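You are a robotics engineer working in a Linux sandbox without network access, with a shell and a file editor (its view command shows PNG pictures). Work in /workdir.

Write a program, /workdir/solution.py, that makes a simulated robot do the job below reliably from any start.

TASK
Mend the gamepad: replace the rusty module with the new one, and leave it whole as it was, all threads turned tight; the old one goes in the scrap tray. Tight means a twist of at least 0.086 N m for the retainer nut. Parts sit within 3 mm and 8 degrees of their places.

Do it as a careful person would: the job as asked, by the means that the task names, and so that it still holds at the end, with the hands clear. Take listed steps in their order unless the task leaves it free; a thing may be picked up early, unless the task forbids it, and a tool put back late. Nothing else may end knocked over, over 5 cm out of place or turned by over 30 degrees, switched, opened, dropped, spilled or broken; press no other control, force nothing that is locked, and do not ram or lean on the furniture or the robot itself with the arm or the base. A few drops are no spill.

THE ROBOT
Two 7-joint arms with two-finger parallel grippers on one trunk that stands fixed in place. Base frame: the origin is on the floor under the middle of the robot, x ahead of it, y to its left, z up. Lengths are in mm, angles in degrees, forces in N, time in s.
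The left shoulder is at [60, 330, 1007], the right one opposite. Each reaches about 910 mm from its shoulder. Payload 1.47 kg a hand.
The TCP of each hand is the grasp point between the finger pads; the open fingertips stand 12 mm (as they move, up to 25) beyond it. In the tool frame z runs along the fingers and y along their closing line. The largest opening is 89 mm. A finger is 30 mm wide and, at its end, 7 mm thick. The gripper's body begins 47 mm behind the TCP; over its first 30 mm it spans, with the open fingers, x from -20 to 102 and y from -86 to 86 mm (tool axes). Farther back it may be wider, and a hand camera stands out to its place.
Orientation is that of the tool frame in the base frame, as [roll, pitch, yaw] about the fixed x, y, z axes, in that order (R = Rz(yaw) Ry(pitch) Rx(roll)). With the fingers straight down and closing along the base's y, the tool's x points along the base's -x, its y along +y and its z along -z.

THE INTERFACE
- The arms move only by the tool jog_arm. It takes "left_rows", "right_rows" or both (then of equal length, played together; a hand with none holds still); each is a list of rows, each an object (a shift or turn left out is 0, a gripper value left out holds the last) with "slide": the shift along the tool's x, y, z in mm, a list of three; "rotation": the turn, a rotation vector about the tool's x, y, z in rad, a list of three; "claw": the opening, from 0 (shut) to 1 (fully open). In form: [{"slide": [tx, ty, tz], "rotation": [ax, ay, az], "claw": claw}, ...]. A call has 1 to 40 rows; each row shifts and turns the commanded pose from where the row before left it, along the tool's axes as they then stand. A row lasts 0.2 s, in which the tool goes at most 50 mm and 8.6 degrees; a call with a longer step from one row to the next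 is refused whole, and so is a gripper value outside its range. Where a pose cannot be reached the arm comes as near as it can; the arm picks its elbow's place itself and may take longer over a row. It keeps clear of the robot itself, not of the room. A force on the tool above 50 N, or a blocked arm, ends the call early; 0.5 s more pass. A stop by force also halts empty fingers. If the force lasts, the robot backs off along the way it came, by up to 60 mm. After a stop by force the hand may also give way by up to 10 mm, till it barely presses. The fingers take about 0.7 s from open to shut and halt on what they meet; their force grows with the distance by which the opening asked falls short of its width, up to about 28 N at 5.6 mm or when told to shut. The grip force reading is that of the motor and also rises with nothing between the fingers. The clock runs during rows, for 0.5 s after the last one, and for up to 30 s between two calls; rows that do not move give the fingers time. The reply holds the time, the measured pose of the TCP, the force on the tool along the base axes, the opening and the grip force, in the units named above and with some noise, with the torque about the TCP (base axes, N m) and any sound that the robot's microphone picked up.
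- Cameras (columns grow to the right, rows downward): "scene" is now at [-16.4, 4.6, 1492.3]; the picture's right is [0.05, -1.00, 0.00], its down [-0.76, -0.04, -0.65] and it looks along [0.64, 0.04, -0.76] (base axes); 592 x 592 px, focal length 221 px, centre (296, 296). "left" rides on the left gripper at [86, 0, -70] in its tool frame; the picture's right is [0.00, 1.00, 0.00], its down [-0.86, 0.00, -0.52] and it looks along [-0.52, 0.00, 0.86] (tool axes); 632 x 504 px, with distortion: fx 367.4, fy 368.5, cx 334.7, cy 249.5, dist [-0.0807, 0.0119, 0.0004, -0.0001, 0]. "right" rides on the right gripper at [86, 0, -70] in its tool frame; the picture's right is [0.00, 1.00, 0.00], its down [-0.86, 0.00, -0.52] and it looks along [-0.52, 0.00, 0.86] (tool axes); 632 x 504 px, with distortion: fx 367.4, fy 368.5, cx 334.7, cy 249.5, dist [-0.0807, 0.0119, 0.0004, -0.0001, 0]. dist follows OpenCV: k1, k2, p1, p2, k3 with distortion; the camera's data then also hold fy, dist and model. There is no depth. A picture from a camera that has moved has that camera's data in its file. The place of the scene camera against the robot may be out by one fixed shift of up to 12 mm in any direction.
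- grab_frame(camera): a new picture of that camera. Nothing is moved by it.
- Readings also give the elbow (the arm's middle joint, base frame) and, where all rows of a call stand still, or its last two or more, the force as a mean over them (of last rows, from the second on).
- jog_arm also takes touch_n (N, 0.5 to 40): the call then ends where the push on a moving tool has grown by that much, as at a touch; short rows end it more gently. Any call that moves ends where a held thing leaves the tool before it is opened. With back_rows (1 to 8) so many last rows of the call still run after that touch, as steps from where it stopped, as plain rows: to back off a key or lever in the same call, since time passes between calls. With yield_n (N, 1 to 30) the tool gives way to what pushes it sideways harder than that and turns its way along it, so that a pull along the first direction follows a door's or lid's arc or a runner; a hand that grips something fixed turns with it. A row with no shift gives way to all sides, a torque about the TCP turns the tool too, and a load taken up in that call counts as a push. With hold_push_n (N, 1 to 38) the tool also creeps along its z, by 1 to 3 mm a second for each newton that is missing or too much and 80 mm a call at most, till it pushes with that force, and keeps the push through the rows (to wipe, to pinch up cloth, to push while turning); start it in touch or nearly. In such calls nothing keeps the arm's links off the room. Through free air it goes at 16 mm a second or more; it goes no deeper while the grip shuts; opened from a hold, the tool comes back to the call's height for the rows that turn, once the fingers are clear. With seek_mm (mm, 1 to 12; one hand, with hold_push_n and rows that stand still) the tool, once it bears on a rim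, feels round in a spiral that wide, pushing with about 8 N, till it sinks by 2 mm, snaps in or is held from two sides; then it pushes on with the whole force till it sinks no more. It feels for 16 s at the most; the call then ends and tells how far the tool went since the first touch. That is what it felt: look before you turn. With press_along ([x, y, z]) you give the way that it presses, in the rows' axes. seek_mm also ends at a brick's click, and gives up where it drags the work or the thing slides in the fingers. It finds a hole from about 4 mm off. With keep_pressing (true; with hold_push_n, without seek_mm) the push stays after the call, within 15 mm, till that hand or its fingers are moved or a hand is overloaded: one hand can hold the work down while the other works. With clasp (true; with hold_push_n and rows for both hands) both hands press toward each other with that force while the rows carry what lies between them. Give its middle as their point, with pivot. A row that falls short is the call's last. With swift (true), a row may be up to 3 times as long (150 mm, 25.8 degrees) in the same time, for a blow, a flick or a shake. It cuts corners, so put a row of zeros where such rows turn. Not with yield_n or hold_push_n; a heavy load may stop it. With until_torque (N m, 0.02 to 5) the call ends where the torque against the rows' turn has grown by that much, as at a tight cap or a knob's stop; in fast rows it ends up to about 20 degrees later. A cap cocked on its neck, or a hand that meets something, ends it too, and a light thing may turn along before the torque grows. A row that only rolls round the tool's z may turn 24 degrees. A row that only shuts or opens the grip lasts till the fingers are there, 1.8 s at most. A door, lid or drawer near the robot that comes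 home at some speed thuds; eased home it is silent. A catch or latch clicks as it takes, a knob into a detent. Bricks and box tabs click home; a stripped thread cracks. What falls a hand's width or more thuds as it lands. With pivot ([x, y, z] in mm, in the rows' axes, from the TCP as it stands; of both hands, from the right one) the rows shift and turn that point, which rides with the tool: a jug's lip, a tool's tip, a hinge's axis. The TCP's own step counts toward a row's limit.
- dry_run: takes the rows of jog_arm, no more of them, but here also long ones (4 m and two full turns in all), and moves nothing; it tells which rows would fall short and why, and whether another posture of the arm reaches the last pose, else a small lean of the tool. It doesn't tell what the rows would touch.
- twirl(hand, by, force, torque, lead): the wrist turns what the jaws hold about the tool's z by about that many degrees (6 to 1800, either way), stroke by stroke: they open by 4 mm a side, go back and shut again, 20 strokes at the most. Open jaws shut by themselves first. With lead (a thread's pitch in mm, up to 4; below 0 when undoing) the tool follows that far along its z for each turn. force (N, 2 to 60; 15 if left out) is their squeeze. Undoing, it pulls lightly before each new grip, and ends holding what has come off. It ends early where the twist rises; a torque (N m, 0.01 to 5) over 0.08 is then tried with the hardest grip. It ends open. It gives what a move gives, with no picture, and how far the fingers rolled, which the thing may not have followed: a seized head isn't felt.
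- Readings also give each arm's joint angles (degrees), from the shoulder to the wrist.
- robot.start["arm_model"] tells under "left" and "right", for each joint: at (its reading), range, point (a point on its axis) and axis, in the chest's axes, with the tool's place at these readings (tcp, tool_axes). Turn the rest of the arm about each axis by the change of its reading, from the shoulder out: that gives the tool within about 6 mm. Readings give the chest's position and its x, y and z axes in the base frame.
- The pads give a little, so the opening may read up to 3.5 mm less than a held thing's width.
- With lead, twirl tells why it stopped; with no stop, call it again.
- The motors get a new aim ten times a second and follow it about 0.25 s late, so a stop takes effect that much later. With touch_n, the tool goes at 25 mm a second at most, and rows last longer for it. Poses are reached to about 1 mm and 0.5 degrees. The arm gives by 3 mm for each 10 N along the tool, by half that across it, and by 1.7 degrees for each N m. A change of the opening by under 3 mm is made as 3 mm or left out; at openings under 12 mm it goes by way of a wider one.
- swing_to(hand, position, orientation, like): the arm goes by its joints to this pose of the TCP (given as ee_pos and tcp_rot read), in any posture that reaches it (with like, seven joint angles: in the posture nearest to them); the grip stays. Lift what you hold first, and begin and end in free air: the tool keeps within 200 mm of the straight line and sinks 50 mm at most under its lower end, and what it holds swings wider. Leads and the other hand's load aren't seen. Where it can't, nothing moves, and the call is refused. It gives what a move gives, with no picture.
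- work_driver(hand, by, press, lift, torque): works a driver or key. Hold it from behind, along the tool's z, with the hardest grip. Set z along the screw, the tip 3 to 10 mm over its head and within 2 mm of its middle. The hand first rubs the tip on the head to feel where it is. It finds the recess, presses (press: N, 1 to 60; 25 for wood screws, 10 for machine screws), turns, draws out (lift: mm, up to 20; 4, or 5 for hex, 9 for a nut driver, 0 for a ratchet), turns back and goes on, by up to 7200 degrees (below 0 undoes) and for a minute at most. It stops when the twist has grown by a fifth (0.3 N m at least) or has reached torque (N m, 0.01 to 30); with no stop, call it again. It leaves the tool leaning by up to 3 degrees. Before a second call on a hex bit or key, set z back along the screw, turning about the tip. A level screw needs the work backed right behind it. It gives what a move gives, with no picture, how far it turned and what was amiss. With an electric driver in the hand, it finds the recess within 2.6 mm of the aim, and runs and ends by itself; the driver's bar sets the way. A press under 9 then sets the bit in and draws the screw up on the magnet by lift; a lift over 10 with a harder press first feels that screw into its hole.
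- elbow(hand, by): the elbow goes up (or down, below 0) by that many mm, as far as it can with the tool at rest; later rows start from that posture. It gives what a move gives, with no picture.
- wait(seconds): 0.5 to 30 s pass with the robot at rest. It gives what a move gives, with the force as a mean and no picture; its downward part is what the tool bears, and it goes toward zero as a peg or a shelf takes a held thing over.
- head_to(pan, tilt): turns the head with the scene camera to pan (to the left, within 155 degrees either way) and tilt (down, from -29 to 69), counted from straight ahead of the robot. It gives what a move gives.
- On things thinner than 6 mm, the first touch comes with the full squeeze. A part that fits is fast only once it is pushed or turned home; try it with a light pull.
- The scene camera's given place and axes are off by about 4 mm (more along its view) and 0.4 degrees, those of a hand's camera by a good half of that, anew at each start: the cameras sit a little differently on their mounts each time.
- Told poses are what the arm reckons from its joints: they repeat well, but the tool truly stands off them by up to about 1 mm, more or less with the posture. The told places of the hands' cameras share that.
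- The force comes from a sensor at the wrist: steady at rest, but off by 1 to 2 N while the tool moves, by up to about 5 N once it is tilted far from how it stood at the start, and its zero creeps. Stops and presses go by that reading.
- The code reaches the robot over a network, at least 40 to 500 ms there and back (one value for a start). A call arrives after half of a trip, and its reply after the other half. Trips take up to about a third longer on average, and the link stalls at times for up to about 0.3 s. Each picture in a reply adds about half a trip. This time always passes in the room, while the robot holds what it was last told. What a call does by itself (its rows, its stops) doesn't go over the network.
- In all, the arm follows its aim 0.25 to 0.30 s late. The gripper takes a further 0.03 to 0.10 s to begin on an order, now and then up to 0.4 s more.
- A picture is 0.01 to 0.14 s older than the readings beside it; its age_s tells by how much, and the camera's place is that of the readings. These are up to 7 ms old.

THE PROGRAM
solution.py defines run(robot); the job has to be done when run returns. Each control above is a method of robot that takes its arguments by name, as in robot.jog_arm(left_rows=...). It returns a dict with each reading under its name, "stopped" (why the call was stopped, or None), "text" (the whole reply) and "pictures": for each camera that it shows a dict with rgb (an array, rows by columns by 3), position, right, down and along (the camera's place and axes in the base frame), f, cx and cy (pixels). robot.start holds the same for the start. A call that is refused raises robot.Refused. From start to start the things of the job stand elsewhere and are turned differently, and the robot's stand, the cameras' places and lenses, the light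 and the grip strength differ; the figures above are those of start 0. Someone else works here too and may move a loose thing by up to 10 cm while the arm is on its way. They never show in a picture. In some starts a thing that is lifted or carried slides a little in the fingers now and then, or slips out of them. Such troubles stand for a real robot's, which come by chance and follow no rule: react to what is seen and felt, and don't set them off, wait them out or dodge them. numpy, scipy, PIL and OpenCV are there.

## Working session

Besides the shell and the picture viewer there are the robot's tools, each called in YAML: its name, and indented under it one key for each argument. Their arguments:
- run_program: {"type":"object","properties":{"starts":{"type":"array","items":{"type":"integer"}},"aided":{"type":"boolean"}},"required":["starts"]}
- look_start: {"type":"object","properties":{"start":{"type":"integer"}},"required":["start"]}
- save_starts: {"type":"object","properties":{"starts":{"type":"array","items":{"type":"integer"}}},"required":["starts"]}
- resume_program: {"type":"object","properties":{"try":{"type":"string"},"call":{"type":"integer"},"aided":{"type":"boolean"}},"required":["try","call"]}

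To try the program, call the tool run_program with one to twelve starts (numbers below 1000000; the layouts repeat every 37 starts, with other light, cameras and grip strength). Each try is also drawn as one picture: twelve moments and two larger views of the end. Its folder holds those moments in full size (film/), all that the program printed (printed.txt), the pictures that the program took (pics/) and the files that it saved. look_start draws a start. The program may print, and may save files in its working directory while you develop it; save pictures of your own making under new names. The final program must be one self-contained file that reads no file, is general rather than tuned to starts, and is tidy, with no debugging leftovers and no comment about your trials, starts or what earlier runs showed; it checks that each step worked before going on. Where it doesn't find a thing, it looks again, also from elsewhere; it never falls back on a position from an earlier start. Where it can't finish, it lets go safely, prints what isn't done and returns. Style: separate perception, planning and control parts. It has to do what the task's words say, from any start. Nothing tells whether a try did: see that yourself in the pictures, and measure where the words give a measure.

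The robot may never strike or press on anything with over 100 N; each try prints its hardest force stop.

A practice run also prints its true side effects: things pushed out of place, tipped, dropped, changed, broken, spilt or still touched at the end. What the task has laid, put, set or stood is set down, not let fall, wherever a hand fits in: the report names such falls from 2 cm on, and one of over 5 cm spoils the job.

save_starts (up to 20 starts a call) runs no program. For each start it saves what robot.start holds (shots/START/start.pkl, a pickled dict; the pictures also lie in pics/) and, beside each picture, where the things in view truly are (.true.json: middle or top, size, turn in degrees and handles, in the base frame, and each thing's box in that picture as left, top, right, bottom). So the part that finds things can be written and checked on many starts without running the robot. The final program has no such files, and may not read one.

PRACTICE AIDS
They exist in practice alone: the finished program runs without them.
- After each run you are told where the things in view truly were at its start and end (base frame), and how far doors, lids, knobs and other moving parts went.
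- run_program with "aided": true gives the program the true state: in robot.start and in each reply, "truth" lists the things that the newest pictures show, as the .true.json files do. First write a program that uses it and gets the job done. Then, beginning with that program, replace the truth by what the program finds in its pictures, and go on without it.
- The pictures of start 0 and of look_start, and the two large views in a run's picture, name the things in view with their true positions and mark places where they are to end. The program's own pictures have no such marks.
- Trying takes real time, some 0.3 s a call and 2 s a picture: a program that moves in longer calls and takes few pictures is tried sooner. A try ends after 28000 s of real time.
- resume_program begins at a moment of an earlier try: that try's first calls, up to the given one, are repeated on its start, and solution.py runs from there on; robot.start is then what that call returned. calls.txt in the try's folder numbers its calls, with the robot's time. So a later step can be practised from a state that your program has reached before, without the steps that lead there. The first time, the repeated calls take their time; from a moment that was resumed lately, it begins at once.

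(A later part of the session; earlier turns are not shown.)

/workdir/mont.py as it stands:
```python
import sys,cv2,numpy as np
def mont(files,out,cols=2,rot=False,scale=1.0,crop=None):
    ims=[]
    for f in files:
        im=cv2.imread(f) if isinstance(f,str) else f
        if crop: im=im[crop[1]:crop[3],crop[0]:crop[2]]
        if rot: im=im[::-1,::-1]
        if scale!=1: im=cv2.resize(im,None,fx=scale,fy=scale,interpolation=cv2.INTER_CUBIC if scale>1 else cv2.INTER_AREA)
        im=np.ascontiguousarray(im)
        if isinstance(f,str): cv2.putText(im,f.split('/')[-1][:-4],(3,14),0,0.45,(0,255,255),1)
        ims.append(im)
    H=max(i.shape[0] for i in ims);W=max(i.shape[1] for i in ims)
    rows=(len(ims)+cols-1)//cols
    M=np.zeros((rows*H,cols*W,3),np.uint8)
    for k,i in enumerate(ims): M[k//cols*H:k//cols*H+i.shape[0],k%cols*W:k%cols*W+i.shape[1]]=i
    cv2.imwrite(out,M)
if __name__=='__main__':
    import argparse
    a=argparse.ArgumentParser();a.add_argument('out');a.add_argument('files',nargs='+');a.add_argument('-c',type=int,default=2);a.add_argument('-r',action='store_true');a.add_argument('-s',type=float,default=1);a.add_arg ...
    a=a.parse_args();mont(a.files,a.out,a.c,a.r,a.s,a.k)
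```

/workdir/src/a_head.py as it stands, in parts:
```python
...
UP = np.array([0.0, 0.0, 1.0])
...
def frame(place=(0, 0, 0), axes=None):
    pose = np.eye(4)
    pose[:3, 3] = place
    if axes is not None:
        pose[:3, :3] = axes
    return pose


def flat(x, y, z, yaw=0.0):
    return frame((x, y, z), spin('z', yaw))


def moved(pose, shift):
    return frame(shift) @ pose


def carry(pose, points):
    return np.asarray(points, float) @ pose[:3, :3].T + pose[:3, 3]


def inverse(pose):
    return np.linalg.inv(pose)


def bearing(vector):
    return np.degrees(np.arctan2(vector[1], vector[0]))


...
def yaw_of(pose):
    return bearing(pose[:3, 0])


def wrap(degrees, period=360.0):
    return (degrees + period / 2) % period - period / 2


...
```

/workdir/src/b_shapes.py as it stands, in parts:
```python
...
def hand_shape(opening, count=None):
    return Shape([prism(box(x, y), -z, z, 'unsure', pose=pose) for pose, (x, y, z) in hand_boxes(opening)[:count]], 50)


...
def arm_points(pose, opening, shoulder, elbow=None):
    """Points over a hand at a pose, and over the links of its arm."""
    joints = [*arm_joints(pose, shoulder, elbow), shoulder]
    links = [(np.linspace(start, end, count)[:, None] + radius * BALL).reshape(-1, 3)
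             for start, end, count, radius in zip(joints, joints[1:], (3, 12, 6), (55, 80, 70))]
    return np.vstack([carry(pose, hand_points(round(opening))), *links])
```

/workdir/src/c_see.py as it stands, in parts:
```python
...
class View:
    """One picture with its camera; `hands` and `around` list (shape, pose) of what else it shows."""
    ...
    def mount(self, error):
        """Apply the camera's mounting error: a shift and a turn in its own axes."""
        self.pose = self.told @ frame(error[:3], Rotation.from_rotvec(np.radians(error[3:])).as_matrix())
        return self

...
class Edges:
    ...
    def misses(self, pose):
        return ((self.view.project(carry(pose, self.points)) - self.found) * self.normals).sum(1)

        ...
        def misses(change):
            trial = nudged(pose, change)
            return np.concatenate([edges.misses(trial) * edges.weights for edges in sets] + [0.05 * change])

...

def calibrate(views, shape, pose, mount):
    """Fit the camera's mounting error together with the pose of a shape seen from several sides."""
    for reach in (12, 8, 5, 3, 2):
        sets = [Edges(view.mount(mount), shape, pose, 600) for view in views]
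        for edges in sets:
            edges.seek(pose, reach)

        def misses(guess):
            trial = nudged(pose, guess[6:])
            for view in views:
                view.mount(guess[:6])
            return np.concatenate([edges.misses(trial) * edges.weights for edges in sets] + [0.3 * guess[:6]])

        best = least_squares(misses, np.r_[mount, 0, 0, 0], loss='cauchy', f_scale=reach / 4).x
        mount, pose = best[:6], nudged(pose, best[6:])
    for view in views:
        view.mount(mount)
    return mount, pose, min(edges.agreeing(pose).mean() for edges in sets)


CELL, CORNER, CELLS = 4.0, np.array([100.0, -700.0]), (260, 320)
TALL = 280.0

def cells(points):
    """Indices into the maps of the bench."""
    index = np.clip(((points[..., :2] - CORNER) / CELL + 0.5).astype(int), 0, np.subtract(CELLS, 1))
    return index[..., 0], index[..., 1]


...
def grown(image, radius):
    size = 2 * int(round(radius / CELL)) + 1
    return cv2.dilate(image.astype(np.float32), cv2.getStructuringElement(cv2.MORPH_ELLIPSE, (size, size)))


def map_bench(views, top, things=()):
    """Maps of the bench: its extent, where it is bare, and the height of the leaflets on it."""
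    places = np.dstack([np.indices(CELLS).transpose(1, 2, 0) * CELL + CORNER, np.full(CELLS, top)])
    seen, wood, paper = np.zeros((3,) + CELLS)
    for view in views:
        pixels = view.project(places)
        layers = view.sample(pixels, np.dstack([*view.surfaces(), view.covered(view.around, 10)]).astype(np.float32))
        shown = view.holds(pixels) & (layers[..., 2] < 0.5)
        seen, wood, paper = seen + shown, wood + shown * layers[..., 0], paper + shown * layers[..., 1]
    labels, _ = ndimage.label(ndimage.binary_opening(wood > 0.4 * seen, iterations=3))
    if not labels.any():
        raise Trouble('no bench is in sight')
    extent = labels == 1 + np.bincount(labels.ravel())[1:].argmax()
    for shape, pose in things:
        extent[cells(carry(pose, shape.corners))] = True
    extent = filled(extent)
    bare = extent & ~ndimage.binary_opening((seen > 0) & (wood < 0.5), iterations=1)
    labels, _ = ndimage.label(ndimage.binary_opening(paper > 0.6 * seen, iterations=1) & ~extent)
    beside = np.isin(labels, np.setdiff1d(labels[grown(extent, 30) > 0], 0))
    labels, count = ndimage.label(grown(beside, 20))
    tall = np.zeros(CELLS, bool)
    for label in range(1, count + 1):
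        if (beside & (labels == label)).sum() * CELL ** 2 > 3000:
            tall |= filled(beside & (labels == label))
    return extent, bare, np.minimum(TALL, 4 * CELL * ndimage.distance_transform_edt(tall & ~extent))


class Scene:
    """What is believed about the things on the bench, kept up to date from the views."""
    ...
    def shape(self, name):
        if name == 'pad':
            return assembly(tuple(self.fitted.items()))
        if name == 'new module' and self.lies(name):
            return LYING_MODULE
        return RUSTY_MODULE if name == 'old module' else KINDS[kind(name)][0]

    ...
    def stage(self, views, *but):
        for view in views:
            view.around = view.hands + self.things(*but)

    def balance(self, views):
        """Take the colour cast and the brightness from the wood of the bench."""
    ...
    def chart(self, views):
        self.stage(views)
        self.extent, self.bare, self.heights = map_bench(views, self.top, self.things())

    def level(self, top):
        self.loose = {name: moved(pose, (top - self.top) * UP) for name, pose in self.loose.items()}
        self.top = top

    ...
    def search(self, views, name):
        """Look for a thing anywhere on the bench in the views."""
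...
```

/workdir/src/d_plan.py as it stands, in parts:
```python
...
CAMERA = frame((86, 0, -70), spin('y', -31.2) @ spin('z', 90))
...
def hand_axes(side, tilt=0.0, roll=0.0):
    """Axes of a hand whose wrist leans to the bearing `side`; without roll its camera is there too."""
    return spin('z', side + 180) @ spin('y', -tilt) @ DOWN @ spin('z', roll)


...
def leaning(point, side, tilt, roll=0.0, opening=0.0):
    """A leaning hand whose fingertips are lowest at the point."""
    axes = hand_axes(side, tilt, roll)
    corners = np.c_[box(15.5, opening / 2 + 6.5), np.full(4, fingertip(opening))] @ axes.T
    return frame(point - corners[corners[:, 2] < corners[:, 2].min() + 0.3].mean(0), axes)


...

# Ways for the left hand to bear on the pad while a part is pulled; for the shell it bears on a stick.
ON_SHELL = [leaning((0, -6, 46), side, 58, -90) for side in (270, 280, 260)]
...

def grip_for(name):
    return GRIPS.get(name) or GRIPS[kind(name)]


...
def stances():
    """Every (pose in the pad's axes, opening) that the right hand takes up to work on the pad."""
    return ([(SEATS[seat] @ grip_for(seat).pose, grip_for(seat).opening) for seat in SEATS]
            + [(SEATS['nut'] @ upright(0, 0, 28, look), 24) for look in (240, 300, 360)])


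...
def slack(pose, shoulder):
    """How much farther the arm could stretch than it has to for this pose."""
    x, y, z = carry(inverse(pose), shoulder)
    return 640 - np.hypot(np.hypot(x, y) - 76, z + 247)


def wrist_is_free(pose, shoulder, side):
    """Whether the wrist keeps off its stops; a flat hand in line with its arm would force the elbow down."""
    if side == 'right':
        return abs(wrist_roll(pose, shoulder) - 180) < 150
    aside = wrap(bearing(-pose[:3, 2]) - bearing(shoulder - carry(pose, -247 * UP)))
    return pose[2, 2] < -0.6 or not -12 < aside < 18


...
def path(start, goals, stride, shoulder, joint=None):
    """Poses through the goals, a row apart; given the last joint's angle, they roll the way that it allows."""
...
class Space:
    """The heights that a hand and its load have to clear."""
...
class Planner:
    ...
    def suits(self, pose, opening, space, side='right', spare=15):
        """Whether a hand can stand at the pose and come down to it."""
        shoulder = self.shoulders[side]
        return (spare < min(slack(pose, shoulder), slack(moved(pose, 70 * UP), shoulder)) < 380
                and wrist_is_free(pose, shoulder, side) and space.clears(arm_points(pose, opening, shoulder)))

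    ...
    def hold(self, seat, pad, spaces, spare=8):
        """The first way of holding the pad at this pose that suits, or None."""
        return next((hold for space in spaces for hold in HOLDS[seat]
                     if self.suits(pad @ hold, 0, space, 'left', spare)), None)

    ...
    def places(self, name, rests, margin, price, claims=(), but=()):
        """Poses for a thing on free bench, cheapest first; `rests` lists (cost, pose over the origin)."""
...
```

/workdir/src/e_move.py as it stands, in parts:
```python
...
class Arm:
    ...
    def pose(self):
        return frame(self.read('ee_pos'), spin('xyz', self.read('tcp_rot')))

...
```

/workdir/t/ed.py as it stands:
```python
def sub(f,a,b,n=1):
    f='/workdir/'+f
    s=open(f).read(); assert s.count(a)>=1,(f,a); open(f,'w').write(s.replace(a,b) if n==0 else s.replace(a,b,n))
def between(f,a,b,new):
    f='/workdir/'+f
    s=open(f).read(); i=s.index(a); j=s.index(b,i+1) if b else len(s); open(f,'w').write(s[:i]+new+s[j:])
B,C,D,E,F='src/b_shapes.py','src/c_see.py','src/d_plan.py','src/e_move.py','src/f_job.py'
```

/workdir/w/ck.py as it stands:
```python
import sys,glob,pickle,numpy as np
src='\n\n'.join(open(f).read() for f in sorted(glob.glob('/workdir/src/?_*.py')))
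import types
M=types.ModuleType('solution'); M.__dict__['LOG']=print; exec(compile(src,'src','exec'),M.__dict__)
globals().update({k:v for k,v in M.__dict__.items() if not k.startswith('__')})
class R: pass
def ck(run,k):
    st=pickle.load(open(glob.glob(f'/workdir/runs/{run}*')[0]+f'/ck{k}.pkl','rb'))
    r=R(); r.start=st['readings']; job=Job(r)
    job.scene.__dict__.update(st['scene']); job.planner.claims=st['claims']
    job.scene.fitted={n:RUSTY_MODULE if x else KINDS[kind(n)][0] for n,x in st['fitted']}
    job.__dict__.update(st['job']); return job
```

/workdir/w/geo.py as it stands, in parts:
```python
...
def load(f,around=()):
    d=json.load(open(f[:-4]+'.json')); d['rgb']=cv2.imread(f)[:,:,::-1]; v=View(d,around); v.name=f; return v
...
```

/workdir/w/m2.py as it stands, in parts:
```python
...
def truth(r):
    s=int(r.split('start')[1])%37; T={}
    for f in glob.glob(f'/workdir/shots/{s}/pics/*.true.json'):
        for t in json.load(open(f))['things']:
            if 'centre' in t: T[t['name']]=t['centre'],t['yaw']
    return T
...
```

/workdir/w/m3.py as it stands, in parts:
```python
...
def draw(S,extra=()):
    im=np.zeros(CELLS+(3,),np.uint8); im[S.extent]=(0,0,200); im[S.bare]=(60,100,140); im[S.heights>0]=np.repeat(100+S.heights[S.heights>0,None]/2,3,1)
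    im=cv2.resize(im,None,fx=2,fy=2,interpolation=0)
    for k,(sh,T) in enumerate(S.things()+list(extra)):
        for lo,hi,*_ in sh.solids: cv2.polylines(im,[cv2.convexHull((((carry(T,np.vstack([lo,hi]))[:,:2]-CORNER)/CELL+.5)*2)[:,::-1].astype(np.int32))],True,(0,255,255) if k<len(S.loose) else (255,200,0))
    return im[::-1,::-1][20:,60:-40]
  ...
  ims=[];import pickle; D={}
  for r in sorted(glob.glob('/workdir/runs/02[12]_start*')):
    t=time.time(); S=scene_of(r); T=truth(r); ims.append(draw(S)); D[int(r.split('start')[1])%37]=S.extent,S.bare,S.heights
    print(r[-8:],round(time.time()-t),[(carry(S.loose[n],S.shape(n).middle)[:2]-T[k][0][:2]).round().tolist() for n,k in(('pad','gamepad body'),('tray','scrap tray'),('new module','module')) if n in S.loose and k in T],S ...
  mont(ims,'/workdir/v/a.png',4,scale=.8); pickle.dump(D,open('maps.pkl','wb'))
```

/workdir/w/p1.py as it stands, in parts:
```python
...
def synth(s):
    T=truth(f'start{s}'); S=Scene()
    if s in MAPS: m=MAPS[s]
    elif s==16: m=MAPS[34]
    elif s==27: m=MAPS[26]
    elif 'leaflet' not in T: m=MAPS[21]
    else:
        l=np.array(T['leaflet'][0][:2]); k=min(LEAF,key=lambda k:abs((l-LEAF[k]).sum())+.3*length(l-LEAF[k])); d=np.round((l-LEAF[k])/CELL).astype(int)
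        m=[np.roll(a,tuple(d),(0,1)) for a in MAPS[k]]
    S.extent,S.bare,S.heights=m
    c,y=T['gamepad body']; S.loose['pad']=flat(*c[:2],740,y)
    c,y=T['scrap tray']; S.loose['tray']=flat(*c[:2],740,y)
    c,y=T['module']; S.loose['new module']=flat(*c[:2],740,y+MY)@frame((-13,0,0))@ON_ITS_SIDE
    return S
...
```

View /workdir/v/a.png

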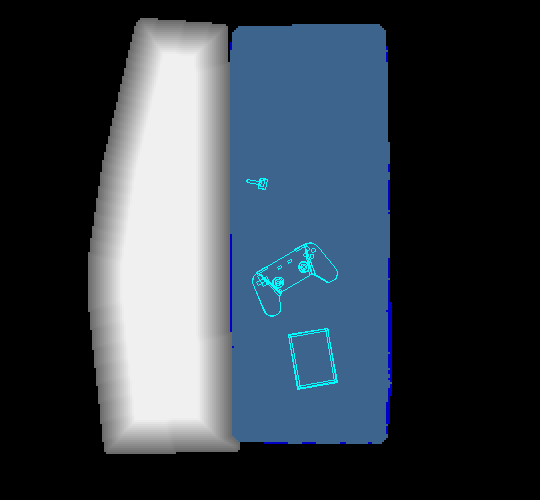

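```bash
cd /workdir; grep -n "see pad\|=====" runs/039_start4/log.txt | awk -F'see pad' '{print $1,$2}' | sed -n 1,200p | grep -v "^.*share 0.[789].*\[ *-\?0\.[0-9]* *-\?0\.[0-9]* *0\. *\]" | tail -40; ls runs/039_start16/pics; grep -i "leaflet" runs/039_start26/log.txt | head; grep -n "STOP" runs/039_start26/log.txt | grep -v "changed by" | cut -c1-200
```

```text
1:===== 0 find the things call 0 
14:      [ 699.4 -153.4  740. ] -126.4 share 0.97 
17:===== 1 gauge the bench call 11 
30:===== 2 put the pad to hand call 23 
60:===== 3 stand the new module up call 45 
61:===== 4 take off the left cap call 45 
66:      [ 666.9 -165.   739.7] -103.6 share 0.82 [-1.2 -0.5  0. ]
89:===== 5 take off the right cap call 68 
92:      [ 669.6 -165.1  739.7] -103.7 share 0.86 [ 2.5 -0.2  0. ]
106:===== 6 take off the cross call 81 
109:      [ 666.7 -164.1  739.7] -103.8 share 0.53 [-2.9  1.1  0. ]
119:===== 7 take off the shell call 91 
129:      [ 668.5 -165.2  739.7] -103.6 share 0.71 [ 1.8 -1.1  0. ]
156:===== 8 unscrew the nut call 123 
161:      [ 670.4 -164.   739.7] -103.6 share 0.78 [2.1 1.1 0. ]
199:      [ 669.9 -164.5  739.7] -101.6 share 0.68 [-0.5 -0.6  0. ]
204:===== 9 lift off the bar call 150 
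216:===== 10 find the rusty module call 159 
220:===== 11 scrap the rusty module call 161 
225:      [ 668.1 -163.4  739.7] -102.1 share 0.8 [-1.   0.5  0. ]
256:===== 12 fit the new module call 191 
281:      [ 669.1 -163.4  739.7] -102.1 share 0.65 [0.9 0.5 0. ]
296:      [ 670.9 -164.5  739.7] -102.3 share 0.77 [ 1.8 -1.1  0. ]
308:===== 13 lay the bar on call 230 
318:      [ 669.8 -164.8  739.7] -102.2 share 0.77 [-1.1 -0.3  0. ]
329:===== 14 screw the nut on call 245 
348:      [ 669.5 -164.9  739.7] -102.2 share 0.67 [-0.4 -0.5  0. ]
452:===== 15 fit the shell call 361 
462:      [ 669.4 -162.5  739.7] -100.7 share 0.52 [-0.1  2.4  0. ]
482:      [ 674.5 -160.9  739.7] -102.1 share 0.5 [5.1 1.7 0. ]
495:===== 16 fit the cross call 389 
000_left.json
000_left.png
000_right.json
000_right.png
000_scene.json
000_scene.png
007_right.json
007_right.png
009_right.json
009_right.png
012_right.json
012_right.png
014_right.json
014_right.png
020_right.json
020_right.png
022_right.json
022_right.png
025_right.json
025_right.png
027_right.json
027_right.png
030_right.json
030_right.png
031_right.json
031_right.png
035_right.json
035_right.png
039_right.json
039_right.png
043_right.json
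043_right.png
045_right.json
045_right.png
046_scene.json
046_scene.png
273:204 fit_module>push_on>offer>feel_in R t 461.7 [624.9, 3.8, 786.1] F [0.5, 0.6, 0.2] Mz -0.04 w 20.0 STOP stopped in row 2 (right hand): it sank and bears again, or is held fro the right tool went
324:240 persist>lay_bar>offer>feel_in R t 518.3 [635.6, -25.3, 792.9] F [0.5, 0.3, -0.3] Mz -0.02 w 18.1 STOP stopped in row 2 (right hand): it sank and bears again, or is held fro the right tool went
```

```bash
cd /workdir; sed -n 1,60p runs/039_start4/log.txt | cut -c1-170; cd w; cat > r7.py <<'EOF'
from ck import *
import os
for d in sorted(glob.glob('/workdir/runs/03[59]*')):
    if os.path.exists(d+'/ck2.pkl'):
        st=pickle.load(open(d+'/ck2.pkl','rb'))['scene']; print(d[-11:],st['mount'].round(2),round(st['top'],1),st['gain'].round(2))
EOF
python3 r7.py
```

```text
===== 0 find the things call 0
      TRUE new place thumb cap [688.0, -187.0, 795.0] -127.0 tilt 0
1 persist>survey>go L t 1.5 [459.2, 56.3, 1109.8] F [0.1, 0.4, 0.1] Mz 0.01 w 88.8  
2 persist>survey>go R t 2.9 [558.9, -325.5, 1110.7] F [0.2, 0.2, 0.2] Mz 0.0 w 88.8  
3 persist>survey>go L t 6.1 [389.7, 420.6, 1109.8] F [0.2, 0.3, 0.2] Mz 0.01 w 0.0  
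4 survey>look_down>travel>go R t 11.4 [412.6, -200.3, 1095.4] F [0.2, 0.9, 0.3] Mz -0.08 w 88.8  q [45, -44, -13, 142, -31, 58, 45] el 1255
5 persist>survey>look_down>look PIC
6 survey>look_down>travel>go R t 13.8 [482.2, 60.7, 1096.4] F [0.2, 0.9, 0.3] Mz -0.07 w 88.8  q [49, 3, 2, 102, -28, 58, 62] el 1297
7 persist>survey>look_down>look PIC
8 survey>look_down>travel>go R t 15.9 [682.2, -10.4, 1095.2] F [0.3, 0.8, 0.6] Mz -0.07 w 88.8  q [37, 25, -8, 74, -14, 55, 36] el 1251
9 persist>survey>look_down>look PIC
10 survey>look_down>travel>go R t 18.1 [682.5, -280.5, 1096.3] F [0.3, 1.0, 0.5] Mz -0.08 w 88.8  q [18, 6, -13, 101, -2, 42, 6] el 1293
11 persist>survey>look_down>look PIC
    see pad [ 699.4 -153.4  740. ] -126.4 share 0.97 
    see tray [572.4   1.2 740. ] 175.9 share 0.66 
    see new module [667.4 -69.3 750. ] -130.3 share 0.88 
===== 1 gauge the bench call 11
12 persist>gauge>travel>go R t 29.7 [581.2, -147.7, 804.4] F [0.0, 0.1, 0.1] Mz 0.0 w 0.0  q [35, 29, -17, 108, 11, 45, 138] el 1240
13 persist>gauge>lower R t 33.3 [580.3, -147.7, 764.6] F [-0.3, 0.2, 0.6] Mz 0.01 w 0.0 STOP stopped in row 10 (right hand): the force on the tool changed by as mu 
14 persist>gauge>travel>go R t 40.7 [707.8, -160.1, 878.7] F [0.1, 0.2, 0.2] Mz 0.0 w 88.8  q [-1, 48, 26, 65, -20, 71, -101] el 1167
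15 persist>gauge>look PIC
16 persist>gauge>travel>go R t 43.1 [678.2, -167.1, 967.3] F [0.0, 0.2, 0.3] Mz -0.01 w 88.8  q [0, 28, 19, 82, -10, 63, -49] el 1241
17 persist>gauge>look PIC
18 persist>gauge>travel>go R t 45.6 [708.0, -159.6, 879.8] F [0.2, 0.2, 0.5] Mz 0.0 w 88.8  q [10, 46, 8, 65, -6, 70, 3] el 1174
19 persist>gauge>look PIC
20 persist>gauge>travel>go R t 48.0 [706.8, -159.6, 880.3] F [0.0, 0.1, 0.2] Mz 0.0 w 88.8  q [16, 45, -2, 66, 2, 69, 54] el 1176
21 persist>gauge>look PIC
22 persist>gauge>travel>go R t 50.5 [679.1, -166.8, 967.1] F [0.1, 0.4, 0.4] Mz -0.02 w 88.8  q [24, 28, -12, 82, 7, 63, 106] el 1241
23 persist>gauge>look PIC
===== 2 put the pad to hand call 23
24 pick>reach_for>travel>go R t 54.0 [651.2, -89.8, 820.1] F [0.3, 0.0, 0.8] Mz 0.01 w 32.3  q [13, 31, 10, 111, 54, 14, 100] el 1232
25 pick>reach_for>locate>look PIC
    see new module [665.8 -70.7 749.7] -132.7 share 0.75 [-1.6 -1.4  0. ]
26 stand_module>pick>take>lower R t 57.2 [649.2, -89.4, 772.0] F [0.2, 0.5, 0.8] Mz -0.01 w 32.3  
27 stand_module>pick>take>settle R t 58.2 [648.5, -88.7, 771.0] F [0.4, 0.4, 0.9] Mz 0.0 w 32.3  
28 stand_module>pick>take>grip R t 59.3 [648.6, -88.9, 771.0] F [0.3, 0.5, 1.0] Mz -0.01 w 20.0  
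      TRUE load new module off(tool) [ 1.1  0.2 -1.4] tilt 90 yaw 175.0 at [651.0, -86.0, 762.0]
29 place_pad>stand_module>pick>shift R t 60.5 [648.9, -88.6, 782.8] F [0.3, 0.3, 0.7] Mz -0.01 w 20.0  
      TRUE load new module off(tool) [0.6 1.2 0. ] tilt 1 yaw 167.0 at [532.0, -93.0, 785.0]
30 park>set_down>travel>go R t 65.8 [511.1, -87.1, 789.5] F [0.3, 1.6, 0.2] Mz -0.21 w 20.0  q [60, 42, -5, 126, 78, -48, -13] el 1189
31 stand_module>park>set_down>lower R t 68.0 [510.9, -87.6, 766.8] F [-0.3, 1.9, 0.7] Mz -0.23 w 20.0 STOP stopped in row 4 (right hand): the force on the tool changed by
32 park>set_down>let_load_go>grip R t 69.0 [510.9, -87.7, 766.8] F [0.0, 1.7, 0.3] Mz -0.22 w 32.0  
33 stand_module>park>set_down>go R t 70.3 [510.6, -87.6, 816.5] F [0.0, 1.7, 0.2] Mz -0.22 w 32.0  
34 place_pad>stand_module>locate>look PIC
    see new module [531.8 -90.5 739.7] -13.6 share 0.86 [0.1 1.8 0. ]
35 pick>reach_for>travel>go R t 73.6 [712.1, -170.3, 836.0] F [0.2, 0.3, 0.5] Mz -0.01 w 72.0  q [33, 40, -29, 94, 56, 42, -78] el 1202
36 pick>reach_for>locate>look PIC
    see pad [ 698.6 -156.1  739.7] -128.7 share 0.77 [-0.3  0.8  0. ]
37 move_pad>pick>take>lower R t 76.6 [711.4, -168.5, 784.9] F [0.2, 0.4, 0.6] Mz -0.01 w 72.0  
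38 move_pad>pick>take>settle R t 77.7 [711.5, -168.4, 786.6] F [0.2, 0.2, 0.4] Mz 0.0 w 72.0  
39 move_pad>pick>take>settle R t 78.7 [711.5, -169.6, 785.4] F [0.2, 0.5, 0.6] Mz 0.0 w 72.0  
40 move_pad>pick>take>grip R t 80.3 [711.6, -170.0, 785.7] F [0.2, 0.2, 0.6] Mz 0.01 w 58.9  
      TRUE load pad off(tool) [-0.5 -1.6  0.2] tilt 0 yaw -127.0 at [699.0, -157.0, 778.0]
41 place_pad>move_pad>pick>shift R t 81.5 [711.5, -170.0, 796.9] F [0.2, 0.4, -2.9] Mz 0.0 w 58.9  
42 move_pad>set_down>travel>go R t 83.3 [684.9, -170.1, 811.6] F [0.2, -0.1, -2.7] Mz 0.02 w 58.9  q [26, 41, -23, 91, 54, 52, -103] el 1195
43 place_pad>move_pad>set_down>lower R t 85.8 [685.0, -171.3, 785.7] F [0.4, -0.5, -1.6] Mz 0.01 w 58.9 STOP stopped in row 6 (right hand): the force on the tool changed 
      TRUE new place thumb cap [671.0, -197.0, 795.0] -102.0 tilt 0
44 move_pad>set_down>let_load_go>grip R t 86.8 [685.2, -170.3, 785.5] F [0.3, -0.1, 0.4] Mz 0.02 w 71.5  
45 place_pad>move_pad>set_down>go R t 88.1 [685.2, -170.3, 835.7] F [0.3, 0.0, 0.3] Mz 0.02 w 71.5  
===== 3 stand the new module up call 45
/035_start2 [0. 0. 0. 0. 0. 0.] 740.0 [1.12 1.12 1.08]
/035_start3 [0. 0. 0. 0. 0. 0.] 740.0 [1.   1.04 1.05]
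/035_start5 [0. 0. 0. 0. 0. 0.] 740.0 [0.99 0.98 0.97]
/035_start7 [0. 0. 0. 0. 0. 0.] 740.0 [1.01 0.96 0.86]
/039_start1 [ 1.22  0.51  5.35  0.2   0.21 -0.27] 739.6 [0.91 0.89 0.91]
039_start16 [-0.33  2.08 -3.37  0.06 -0.43  0.5 ] 738.6 [0.89 0.96 0.98]
039_start21 [ 0.08 -1.6  -7.58  0.07 -0.18  0.09] 739.7 [0.98 0.99 0.94]
039_start26 [ 2.79 -0.77  1.6   0.1  -0.23  0.69] 739.1 [1.   1.02 1.05]
/039_start4 [ 6.02  0.29  0.88 -0.06 -1.18  2.1 ] 739.7 [1.13 1.06 0.94]
/039_start6 [ 0.14 -0.5   2.78  0.02 -0.5   0.71] 739.1 [1.09 1.06 1.02]
```

```bash
cd /workdir; PYTHONPATH=t python3 - <<'EOF'
from ed import *
sub(C,"""            return np.concatenate([edges.misses(trial) * edges.weights for edges in sets] + [0.3 * guess[:6]])
""","""            prior = np.tile(0.1 * guess[:6] / MOUNT_ERRORS, 400)
            return np.concatenate([edges.misses(trial) * edges.weights for edges in sets] + [prior])
""")
sub(C,"""def calibrate(views""","""MOUNT_ERRORS = np.array([2.5, 2.5, 4.0, 0.25, 0.25, 0.25])


def calibrate(views""")
EOF
cd w; cat > r8.py <<'EOF'
from ck import *
import json,re,cv2
def view_of(d,n,gain,width=89):
    fs=sorted(glob.glob(f'{d}/pics/*_right.json')); return fs
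def load(f,gain,width=89):
    j=json.load(open(f)); j['rgb']=cv2.imread(f[:-4]+'png')[...,::-1]
    v=View(j,[],gain); v.hands=[(hand_shape(width,8),v.told@inverse(CAMERA))]; v.around=list(v.hands); return v
if __name__=='__main__':
  for run in ('039_start4','039_start1','039_start6','039_start26','039_start21','039_start16'):
    d='/workdir/runs/'+run; job=ck(run+'/' if run.endswith('t1') else run,1); S=job.scene; j2=ck(run+'/' if run.endswith('t1') else run,2).scene
    S.level(j2.top)
    fs=sorted(glob.glob(f'{d}/pics/*_right.json'))[5:10]
    vs=[load(f,S.gain) for f in fs]; S.stage(vs,'pad')
    m,p,sh=calibrate(vs,S.shape('pad'),S.pose('pad'),np.zeros(6))
    print(run,[f[-14:-11] for f in fs],'old',j2.mount.round(2),round(yaw_of(j2.pose('pad')),1),'new',m.round(2),round(yaw_of(p),1),round(sh,2))
EOF
sed -i "s#glob.glob(f'/workdir/runs/{run}\*')\[0\]#(glob.glob(f'/workdir/runs/{run}')+glob.glob(f'/workdir/runs/{run}*'))[0]#" ck.py; python3 r8.py; cat $(ls ../runs/039_start4/pics/*right.json | sed -n 6p)
```

```text
039_start4 ['020', '022', '024', '027', '029'] old [ 6.02  0.29  0.88 -0.06 -1.18  2.1 ] -129.0 new [ 2.33  0.2   0.77 -0.04  0.09  0.03] -126.5 0.79
039_start1 ['020', '022', '025', '027', '030'] old [ 1.22  0.51  5.35  0.2   0.21 -0.27] -6.6 new [ 1.68  0.35  5.32  0.15  0.04 -0.  ] -6.9 0.75
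039_start6 ['020', '022', '024', '027', '029'] old [ 0.14 -0.5   2.78  0.02 -0.5   0.71] -5.5 new [-1.1  -0.5   2.78  0.02 -0.06 -0.01] -4.6 0.69
039_start26 ['020', '022', '025', '027', '030'] old [ 2.79 -0.77  1.6   0.1  -0.23  0.69] 6.6 new [ 1.74 -0.85  1.6   0.08  0.14  0.07] 7.3 0.82
039_start21 ['020', '022', '024', '027', '029'] old [ 0.08 -1.6  -7.58  0.07 -0.18  0.09] -89.9 new [-0.25 -1.61 -7.56  0.06 -0.08 -0.03] -89.7 0.93
039_start16 ['020', '022', '025', '027', '030'] old [-0.33  2.08 -3.37  0.06 -0.43  0.5 ] -59.1 new [-1.3   2.01 -3.36  0.04 -0.1  -0.03] -58.4 0.91
{"position": [658.7, -89.7, 949.2], "right": [0.8226, 0.5687, 0.0013], "down": [0.4876, -0.7066, 0.513], "along": [0.2926, -0.4213, -0.8584], "f": 367.4, "cx": 334.7, "cy": 249.5, "fy": 368.5, "dist": [-0.0807, 0.0119, 0.0004, -0.0001, 0], "model": "radial", "age_s": 0.093}
```

```bash
cd /workdir; PYTHONPATH=t python3 - <<'EOF'
from ed import *
between(D,"# Ways for the left hand to bear","def grip_for",'''# Ways for the left hand to bear on the pad, clear of the right hand that pulls a part.
ON_SHELL = [leaning((0, -6, 46), side, 63, -90) for side in (267, 260, 274)]
ON_STICK = [frame((-30, 9, 54), hand_axes(side, 75, 180)) @ frame((15.5, 0, -17)) for side in (232, 222, 212, 202)]
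HOLDS = {'left cap': ON_SHELL, 'right cap': ON_SHELL, 'cross': ON_SHELL, 'shell': ON_STICK, 'right module': ON_STICK,
         'left module': [leaning((-65, -24, 12.2), side, 50, -90) for side in (250, 258, 235, 220)]}


''')
sub(D,"return pose[2, 2] < -0.6 or not -12 < aside < 18","return not -12 < aside < 18")
EOF
cat t/ed.py; cd w; cat > r6.py <<'EOF'
from ck import *
import time,collections
job=ck('039_start16',2); P=job.planner; S=job.scene
now=S.pose('pad'); facing=wrap(bearing(-now[:2,3])-270); print('facing',facing)
for margin in (9,5):
  space=Space(S,['pad','new module'],margin=margin)
  for turn in range(-40,71,10):
    poses=list(P.places('pad',[(0,flat(0,0,0,facing+turn))],margin+5,lambda s:0,but=['new module']))[::3]
    c=collections.Counter(); 
    for p in poses:
        r=all(P.suits(p@q,o,space,'right',8+margin) for q,o in stances()); c['right']+=r
        if r:
            ok=[P.hold(s,p,[space],8+margin) is not None for s in('cross','shell','left module')]
            for s,o in zip(('caps','shell','mod'),ok): c[s]+=o
            c['all']+=all(ok)
    print(margin,turn,len(poses),dict(c))
EOF
python3 r6.py
```

```text
def sub(f,a,b,n=1):
    f='/workdir/'+f
    s=open(f).read(); assert s.count(a)>=1,(f,a); open(f,'w').write(s.replace(a,b) if n==0 else s.replace(a,b,n))
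def between(f,a,b,new):
    f='/workdir/'+f
    s=open(f).read(); i=s.index(a); j=s.index(b,i+1) if b else len(s); open(f,'w').write(s[:i]+new+s[j:])
B,C,D,E,F='src/b_shapes.py','src/c_see.py','src/d_plan.py','src/e_move.py','src/f_job.py'
facing -103.36920713594517
9 -40 254 {'right': 0}
9 -30 233 {'right': 34, 'caps': 0, 'shell': 0, 'mod': 0, 'all': 0}
9 -20 241 {'right': 84, 'caps': 0, 'shell': 0, 'mod': 0, 'all': 0}
9 -10 248 {'right': 89, 'caps': 0, 'shell': 0, 'mod': 0, 'all': 0}
9 0 255 {'right': 97, 'caps': 1, 'shell': 0, 'mod': 0, 'all': 0}
9 10 260 {'right': 91, 'caps': 13, 'shell': 0, 'mod': 0, 'all': 0}
9 20 264 {'right': 66, 'caps': 19, 'shell': 0, 'mod': 0, 'all': 0}
9 30 257 {'right': 56, 'caps': 15, 'shell': 0, 'mod': 0, 'all': 0}
9 40 251 {'right': 41, 'caps': 9, 'shell': 0, 'mod': 0, 'all': 0}
9 50 240 {'right': 34, 'caps': 3, 'shell': 0, 'mod': 2, 'all': 0}
9 60 240 {'right': 33, 'caps': 0, 'shell': 1, 'mod': 0, 'all': 0}
9 70 269 {'right': 36, 'caps': 0, 'shell': 9, 'mod': 2, 'all': 0}
5 -40 270 {'right': 0}
5 -30 269 {'right': 43, 'caps': 0, 'shell': 0, 'mod': 0, 'all': 0}
5 -20 260 {'right': 98, 'caps': 0, 'shell': 0, 'mod': 0, 'all': 0}
5 -10 266 {'right': 105, 'caps': 0, 'shell': 0, 'mod': 0, 'all': 0}
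5 0 272 {'right': 110, 'caps': 4, 'shell': 0, 'mod': 0, 'all': 0}
5 10 299 {'right': 110, 'caps': 17, 'shell': 0, 'mod': 0, 'all': 0}
5 20 279 {'right': 88, 'caps': 30, 'shell': 0, 'mod': 0, 'all': 0}
5 30 272 {'right': 68, 'caps': 23, 'shell': 0, 'mod': 0, 'all': 0}
5 40 264 {'right': 51, 'caps': 16, 'shell': 0, 'mod': 1, 'all': 0}
5 50 254 {'right': 42, 'caps': 7, 'shell': 0, 'mod': 5, 'all': 0}
5 60 275 {'right': 36, 'caps': 0, 'shell': 3, 'mod': 4, 'all': 0}
5 70 286 {'right': 39, 'caps': 0, 'shell': 12, 'mod': 6, 'all': 0}
```

View /workdir/runs/039_start16/pics/000_scene.png

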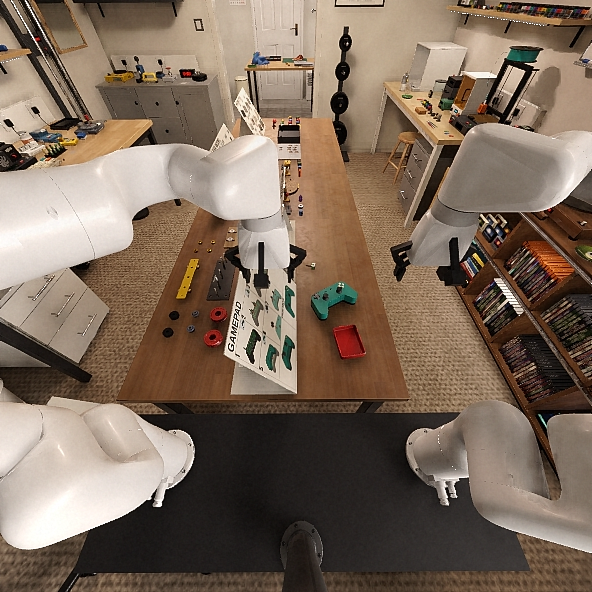

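```bash
cd /workdir/w; python3 - <<'EOF'
import json,glob
for s in (16,34,0,26,21):
    for f in glob.glob(f'/workdir/shots/{s}/pics/*.true.json'):
        t=[t for t in json.load(open(f))['things'] if t['name']=='leaflet']
        if t: print(s,t[0]); break
EOF
cat > r6.py <<'EOF'
from ck import *
import time,collections
job=ck('039_start16',2); P=job.planner; S=job.scene
now=S.pose('pad'); facing=wrap(bearing(-now[:2,3])-270); sh=P.shoulders['left']
margin=5
space=Space(S,['pad','new module'],margin=margin)
for turn in range(10,71,10):
    poses=list(P.places('pad',[(0,flat(0,0,0,facing+turn))],margin+5,lambda s:0,but=['new module']))[::3]
    poses=[p for p in poses if all(P.suits(p@q,o,space,'right',8+margin) for q,o in stances())]
    out=[]
    for s in('cross','shell','left module'):
      c=collections.Counter()
      for p in poses:
        for h in HOLDS[s]:
            q=p@h
            if not 13<min(slack(q,sh),slack(moved(q,70*UP),sh)): c['far']+=1
            elif not wrist_is_free(q,sh,'left'): c['line']+=1
            else:
                pts=arm_points(q,0,sh); bad=pts[pts[:,2]<space.heights[cells(pts)]-4]
                c['ok' if not len(bad) else 'leaf' if space.heights[cells(bad)].max()>775 else 'tray']+=1
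      out.append((s,dict(c)))
    print(turn,len(poses),out)
EOF
python3 r6.py
```

```text
16 {'name': 'leaflet', 'centre': [425.0, 104.0, 873.0], 'size': [420.0, 193.0, 265.0], 'yaw': 0.0, 'tilt': 0, 'foot_top_z': [740.0, 1005.0], 'box': [223, 269, 297, 395]}
34 {'name': 'leaflet', 'centre': [425.0, 104.0, 873.0], 'size': [420.0, 193.0, 265.0], 'yaw': 0.0, 'tilt': 0, 'foot_top_z': [740.0, 1005.0], 'box': [165, 289, 259, 451]}
0 {'name': 'leaflet', 'centre': [727.0, 197.0, 873.0], 'size': [420.0, 193.0, 265.0], 'yaw': -45.0, 'tilt': 0, 'foot_top_z': [740.0, 1005.0], 'box': [204, 201, 311, 309]}
26 {'name': 'leaflet', 'centre': [575.0, 254.0, 873.0], 'size': [420.0, 193.0, 265.0], 'yaw': 0.0, 'tilt': 0, 'foot_top_z': [740.0, 1005.0], 'box': [145, 194, 238, 349]}
10 110 [('cross', {'leaf': 307, 'ok': 23}), ('shell', {'line': 142, 'leaf': 298}), ('left module', {'leaf': 302, 'line': 138})]
20 88 [('cross', {'ok': 58, 'leaf': 201, 'far': 5}), ('shell', {'leaf': 180, 'line': 172}), ('left module', {'leaf': 227, 'line': 125})]
30 68 [('cross', {'ok': 59, 'leaf': 114, 'far': 31}), ('shell', {'leaf': 138, 'line': 134}), ('left module', {'leaf': 219, 'line': 52, 'tray': 1})]
40 51 [('cross', {'ok': 35, 'leaf': 44, 'far': 74}), ('shell', {'leaf': 123, 'line': 81}), ('left module', {'leaf': 192, 'tray': 11, 'ok': 1})]
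50 42 [('cross', {'ok': 8, 'far': 109, 'leaf': 9}), ('shell', {'leaf': 146, 'line': 22}), ('left module', {'tray': 32, 'leaf': 130, 'ok': 6})]
60 36 [('cross', {'far': 108}), ('shell', {'leaf': 141, 'ok': 3}), ('left module', {'tray': 42, 'leaf': 90, 'ok': 4, 'far': 8})]
70 39 [('cross', {'far': 117}), ('shell', {'ok': 21, 'leaf': 135}), ('left module', {'tray': 51, 'leaf': 53, 'far': 46, 'ok': 6})]
```

```bash
cd /workdir; PYTHONPATH=t python3 - <<'EOF'
from ed import *
sub(D,"for side in (232, 222, 212, 202)]","for side in (230, 220, 210, 200, 240)]")
sub(D,"for side in (250, 258, 235, 220)]","for side in (250, 235, 220, 260)]")
sub(D,"for side in (267, 260, 274)]","for side in (267, 259, 274)]")
sub(C,"TALL = 280.0","TALL = 270.0")
sub(C,"np.minimum(TALL, 4 * CELL","np.minimum(TALL, 3.2 * CELL")
EOF
cd w; cat > r6.py <<'EOF'
from ck import *
import time,collections
job=ck('039_start16',2); P=job.planner; S=job.scene; S.heights=np.minimum(270,S.heights*.8*(S.heights<279)+270*(S.heights>=279))
now=S.pose('pad'); facing=wrap(bearing(-now[:2,3])-270); sh=P.shoulders['left']
margin=5
space=Space(S,['pad','new module'],margin=margin)
for turn in range(30,66,5):
    poses=list(P.places('pad',[(0,flat(0,0,0,facing+turn))],margin+5,lambda s:0,but=['new module']))
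    poses=[p for p in poses if all(P.suits(p@q,o,space,'right',8+margin) for q,o in stances())]
    ok=np.array([[P.hold(s,p,[space],13) is not None for s in('cross','shell','left module')] for p in poses])
    print(turn,len(poses),ok.sum(0),ok.all(1).sum(),[np.array([p[:2,3] for p,o in zip(poses,ok[:,k]) if o]).mean(0).round() for k in range(3)])
EOF
python3 r6.py 2>/dev/null; python3 ../mont.py ../v/a.png ../runs/039_start16/film/0[01]*.png ../runs/039_start16/pics/007_right.png ../runs/039_start16/pics/009_right.png -c 2 -s 0.9
```

```text
30 255 [121   0   1] 0 [array([ 546., -173.]), np.float64(nan), array([ 572., -212.])]
35 213 [100   0   8] 0 [array([ 552., -178.]), np.float64(nan), array([ 581., -201.])]
40 198 [85  0 23] 0 [array([ 550., -177.]), np.float64(nan), array([ 583., -193.])]
45 181 [72 12 36] 0 [array([ 551., -175.]), array([ 535., -201.]), array([ 597., -184.])]
50 164 [47 27 51] 3 [array([ 548., -170.]), array([ 544., -192.]), array([ 597., -178.])]
55 154 [24 46 47] 0 [array([ 541., -162.]), array([ 547., -183.]), array([ 606., -179.])]
60 138 [ 5 55 49] 0 [array([ 535., -154.]), array([ 557., -182.]), array([ 601., -179.])]
65 141 [ 0 69 63] 0 [np.float64(nan), array([ 561., -184.]), array([ 600., -188.])]
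```

View /workdir/v/a.png

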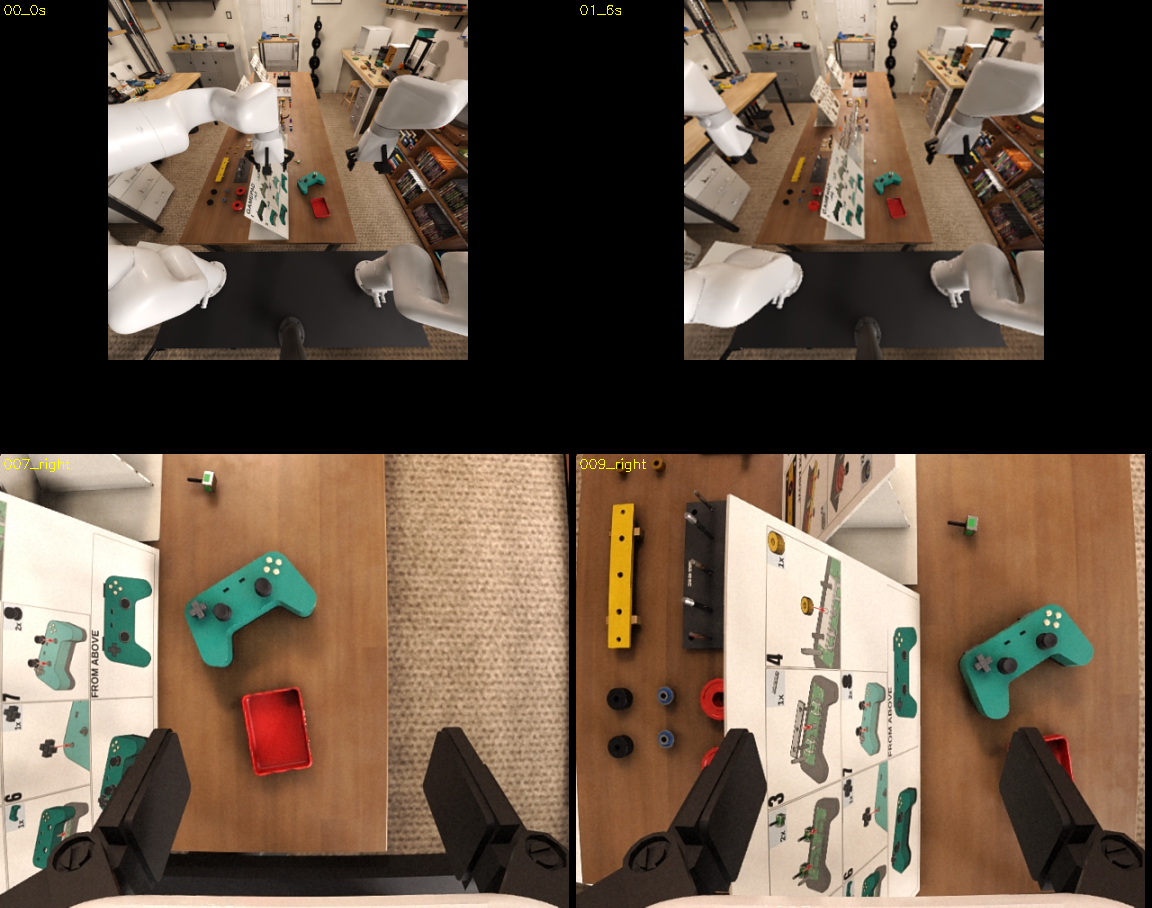

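```bash
cd /workdir; PYTHONPATH=t python3 - <<'EOF'
from ed import *
sub(C,"""    return extent, bare, np.minimum(TALL, 3.2 * CELL * ndimage.distance_transform_edt(tall & ~extent))
""","""    return extent, bare, stand_heights(places, extent, tall)


def stand_heights(places, extent, tall):
    \"\"\"The job's leaflet stands leftmost in its row and leans well back; the others may show their steep backs.\"\"\"
    depth, nearest = ndimage.distance_transform_edt(~extent, CELL, return_indices=True)
    feet = extent & (grown(tall, 16) > 0)
    if not feet.any():
        return np.zeros(CELLS)
    own = np.linalg.norm(places[tuple(nearest)] - max(places[feet], key=bearing), axis=2) < LEAFLET_WIDTH
    return (tall & feet[tuple(nearest)]) * np.minimum(LEAFLET_HEIGHT, depth * np.where(own, 2.0, 4.5))
""")
sub(C,"TALL = 270.0","LEAFLET_WIDTH, LEAFLET_HEIGHT = 420.0, 270.0")
EOF
cd w; cat m2.py | head -30; cat > m4.py <<'EOF'
from m3 import *
import pickle,json
from r8 import load
ims=[]; D={}
seen=set()
for r in sorted(glob.glob('/workdir/runs/039_start*'))+sorted(glob.glob('/workdir/runs/035_start*'))+sorted(glob.glob('/workdir/runs/02[12]_start*')):
    s=int(r.split('start')[1])%37
    if s in seen: continue
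    seen.add(s)
    vs=[load(f,1.0) for f in sorted(glob.glob(f'{r}/pics/*_right.json'))[1:5]]
    S=Scene(); S.balance(vs); S.chart(vs)
    for n in('pad','tray','new module'): S.search(vs,n)
    S.chart(vs); D[s]=S.extent,S.bare,S.heights
    T=truth(f'start{s}'); im=np.ascontiguousarray(draw(S)); cv2.putText(im,str(s),(5,20),0,.7,(255,255,255),2)
    if 'leaflet' in T:
        c,y=T['leaflet']; P=flat(*c[:2],0,y)
        pts=np.array([(u,-96+h/1.8,h) for u in np.linspace(-210,210,43) for h in np.linspace(0,265,20)]); pts=carry(P,pts)
        short=pts[:,2]-grown(S.heights,12)[cells(pts)]; bad=pts[short>5]
        print(s,c,y,'short',short.max().round(),len(bad),bad[:,:2].min(0).round() if len(bad) else '',bad[:,:2].max(0).round() if len(bad) else '')
        for p,sh in zip(pts,short):
            i,j=cells(p); cv2.circle(im,(int(2*CELLS[1]-1-2*j-60),int(2*CELLS[0]-1-2*i-20)),1,(255,0,0) if sh>5 else (0,160,0),-1)
    ims.append(im)
mont(ims,'/workdir/v/a.png',4,scale=.7); pickle.dump(D,open('maps.pkl','wb'))
EOF
python3 m4.py
```

```text
from geo import *
import time,re
def views_of(r):
    vs=[load(f) for f in sorted(glob.glob(r+'/pics/*_right.png'))[1:5]]
    for v in vs: v.around=[(hand_shape(89,8),v.told@inverse(CAMERA))]
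    wood=np.median(np.vstack([v.rgb[v.surfaces()[0]] for v in vs]),0)
    for v in vs: v.rgb*=(COLOURS[0]/wood).astype(np.float32)
    return vs,wood
def truth(r):
    s=int(r.split('start')[1])%37; T={}
    for f in glob.glob(f'/workdir/shots/{s}/pics/*.true.json'):
        for t in json.load(open(f))['things']:
            if 'centre' in t: T[t['name']]=t['centre'],t['yaw']
    return T
if __name__=='__main__':
  ims=[]
  for r in sorted(glob.glob('/workdir/runs/02[12]_start*')):
    vs,wood=views_of(r); T=truth(r); print(r[-11:],wood)
    PAD=assembly(tuple((n,KINDS[kind(n)][0]) for n in SEATS))
    for name,shape,rest,paint,sym in(('gamepad body',PAD,np.eye(4),'teal',360),('scrap tray',TRAY,np.eye(4),'red',180),('module',LYING_MODULE,ON_ITS_SIDE,'green',360)):
        t=time.time(); out=[]
        for v in vs:
            for g in guesses(v,shape,flat(0,0,740)@rest,paint,sym):
                near=name in T and length(carry(g,shape.middle)[:2]-T[name][0][:2])<40
                if near or len(out)<3:
                    p,sc=match(v,shape,g,sym); p,sh=refine(vs,shape,p) if sc>.3 else (p,0)
                    out.append((round(sh,2),round(float(sc),2),near,p))
        out.sort(key=lambda o:-o[0]); p=out[0][3]
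        print('  ',name,len(out),[o[:2] for o in out if o[2]],'|',[o[:2] for o in out if not o[2]],carry(p,shape.middle)[:2].round(),round(bearing(p[:3,2 if name=='module' else 0])),T.get(name),round(time.time()-t,1))
        for v in vs: v.around.append((shape,p))
16 [425.0, 104.0, 873.0] 0.0 short -5.0 0  
26 [575.0, 254.0, 873.0] 0.0 short -5.0 0  
4 [763.0, 162.0, 873.0] -45.0 short -5.0 0  
2 [692.0, 91.0, 873.0] -45.0 short -5.0 0  
3 [763.0, 233.0, 873.0] -45.0 short -5.0 0  
5 [692.0, 162.0, 873.0] -45.0 short -5.0 0  
7 [763.0, 162.0, 873.0] -45.0 short -5.0 0  
34 [860.0, 106.0, 873.0] 180.0 short 265.0 141 [650.  55.] [1070.  194.]
0 [727.0, 197.0, 873.0] -45.0 short -5.0 0  
14 [692.0, 162.0, 873.0] -45.0 short -5.0 0  
15 [692.0, 162.0, 873.0] -45.0 short -5.0 0  
23 [727.0, 56.0, 873.0] -45.0 short -5.0 0  
36 [727.0, 56.0, 873.0] -45.0 short -5.0 0  
11 [727.0, 197.0, 873.0] -45.0 short -5.0 0  
```

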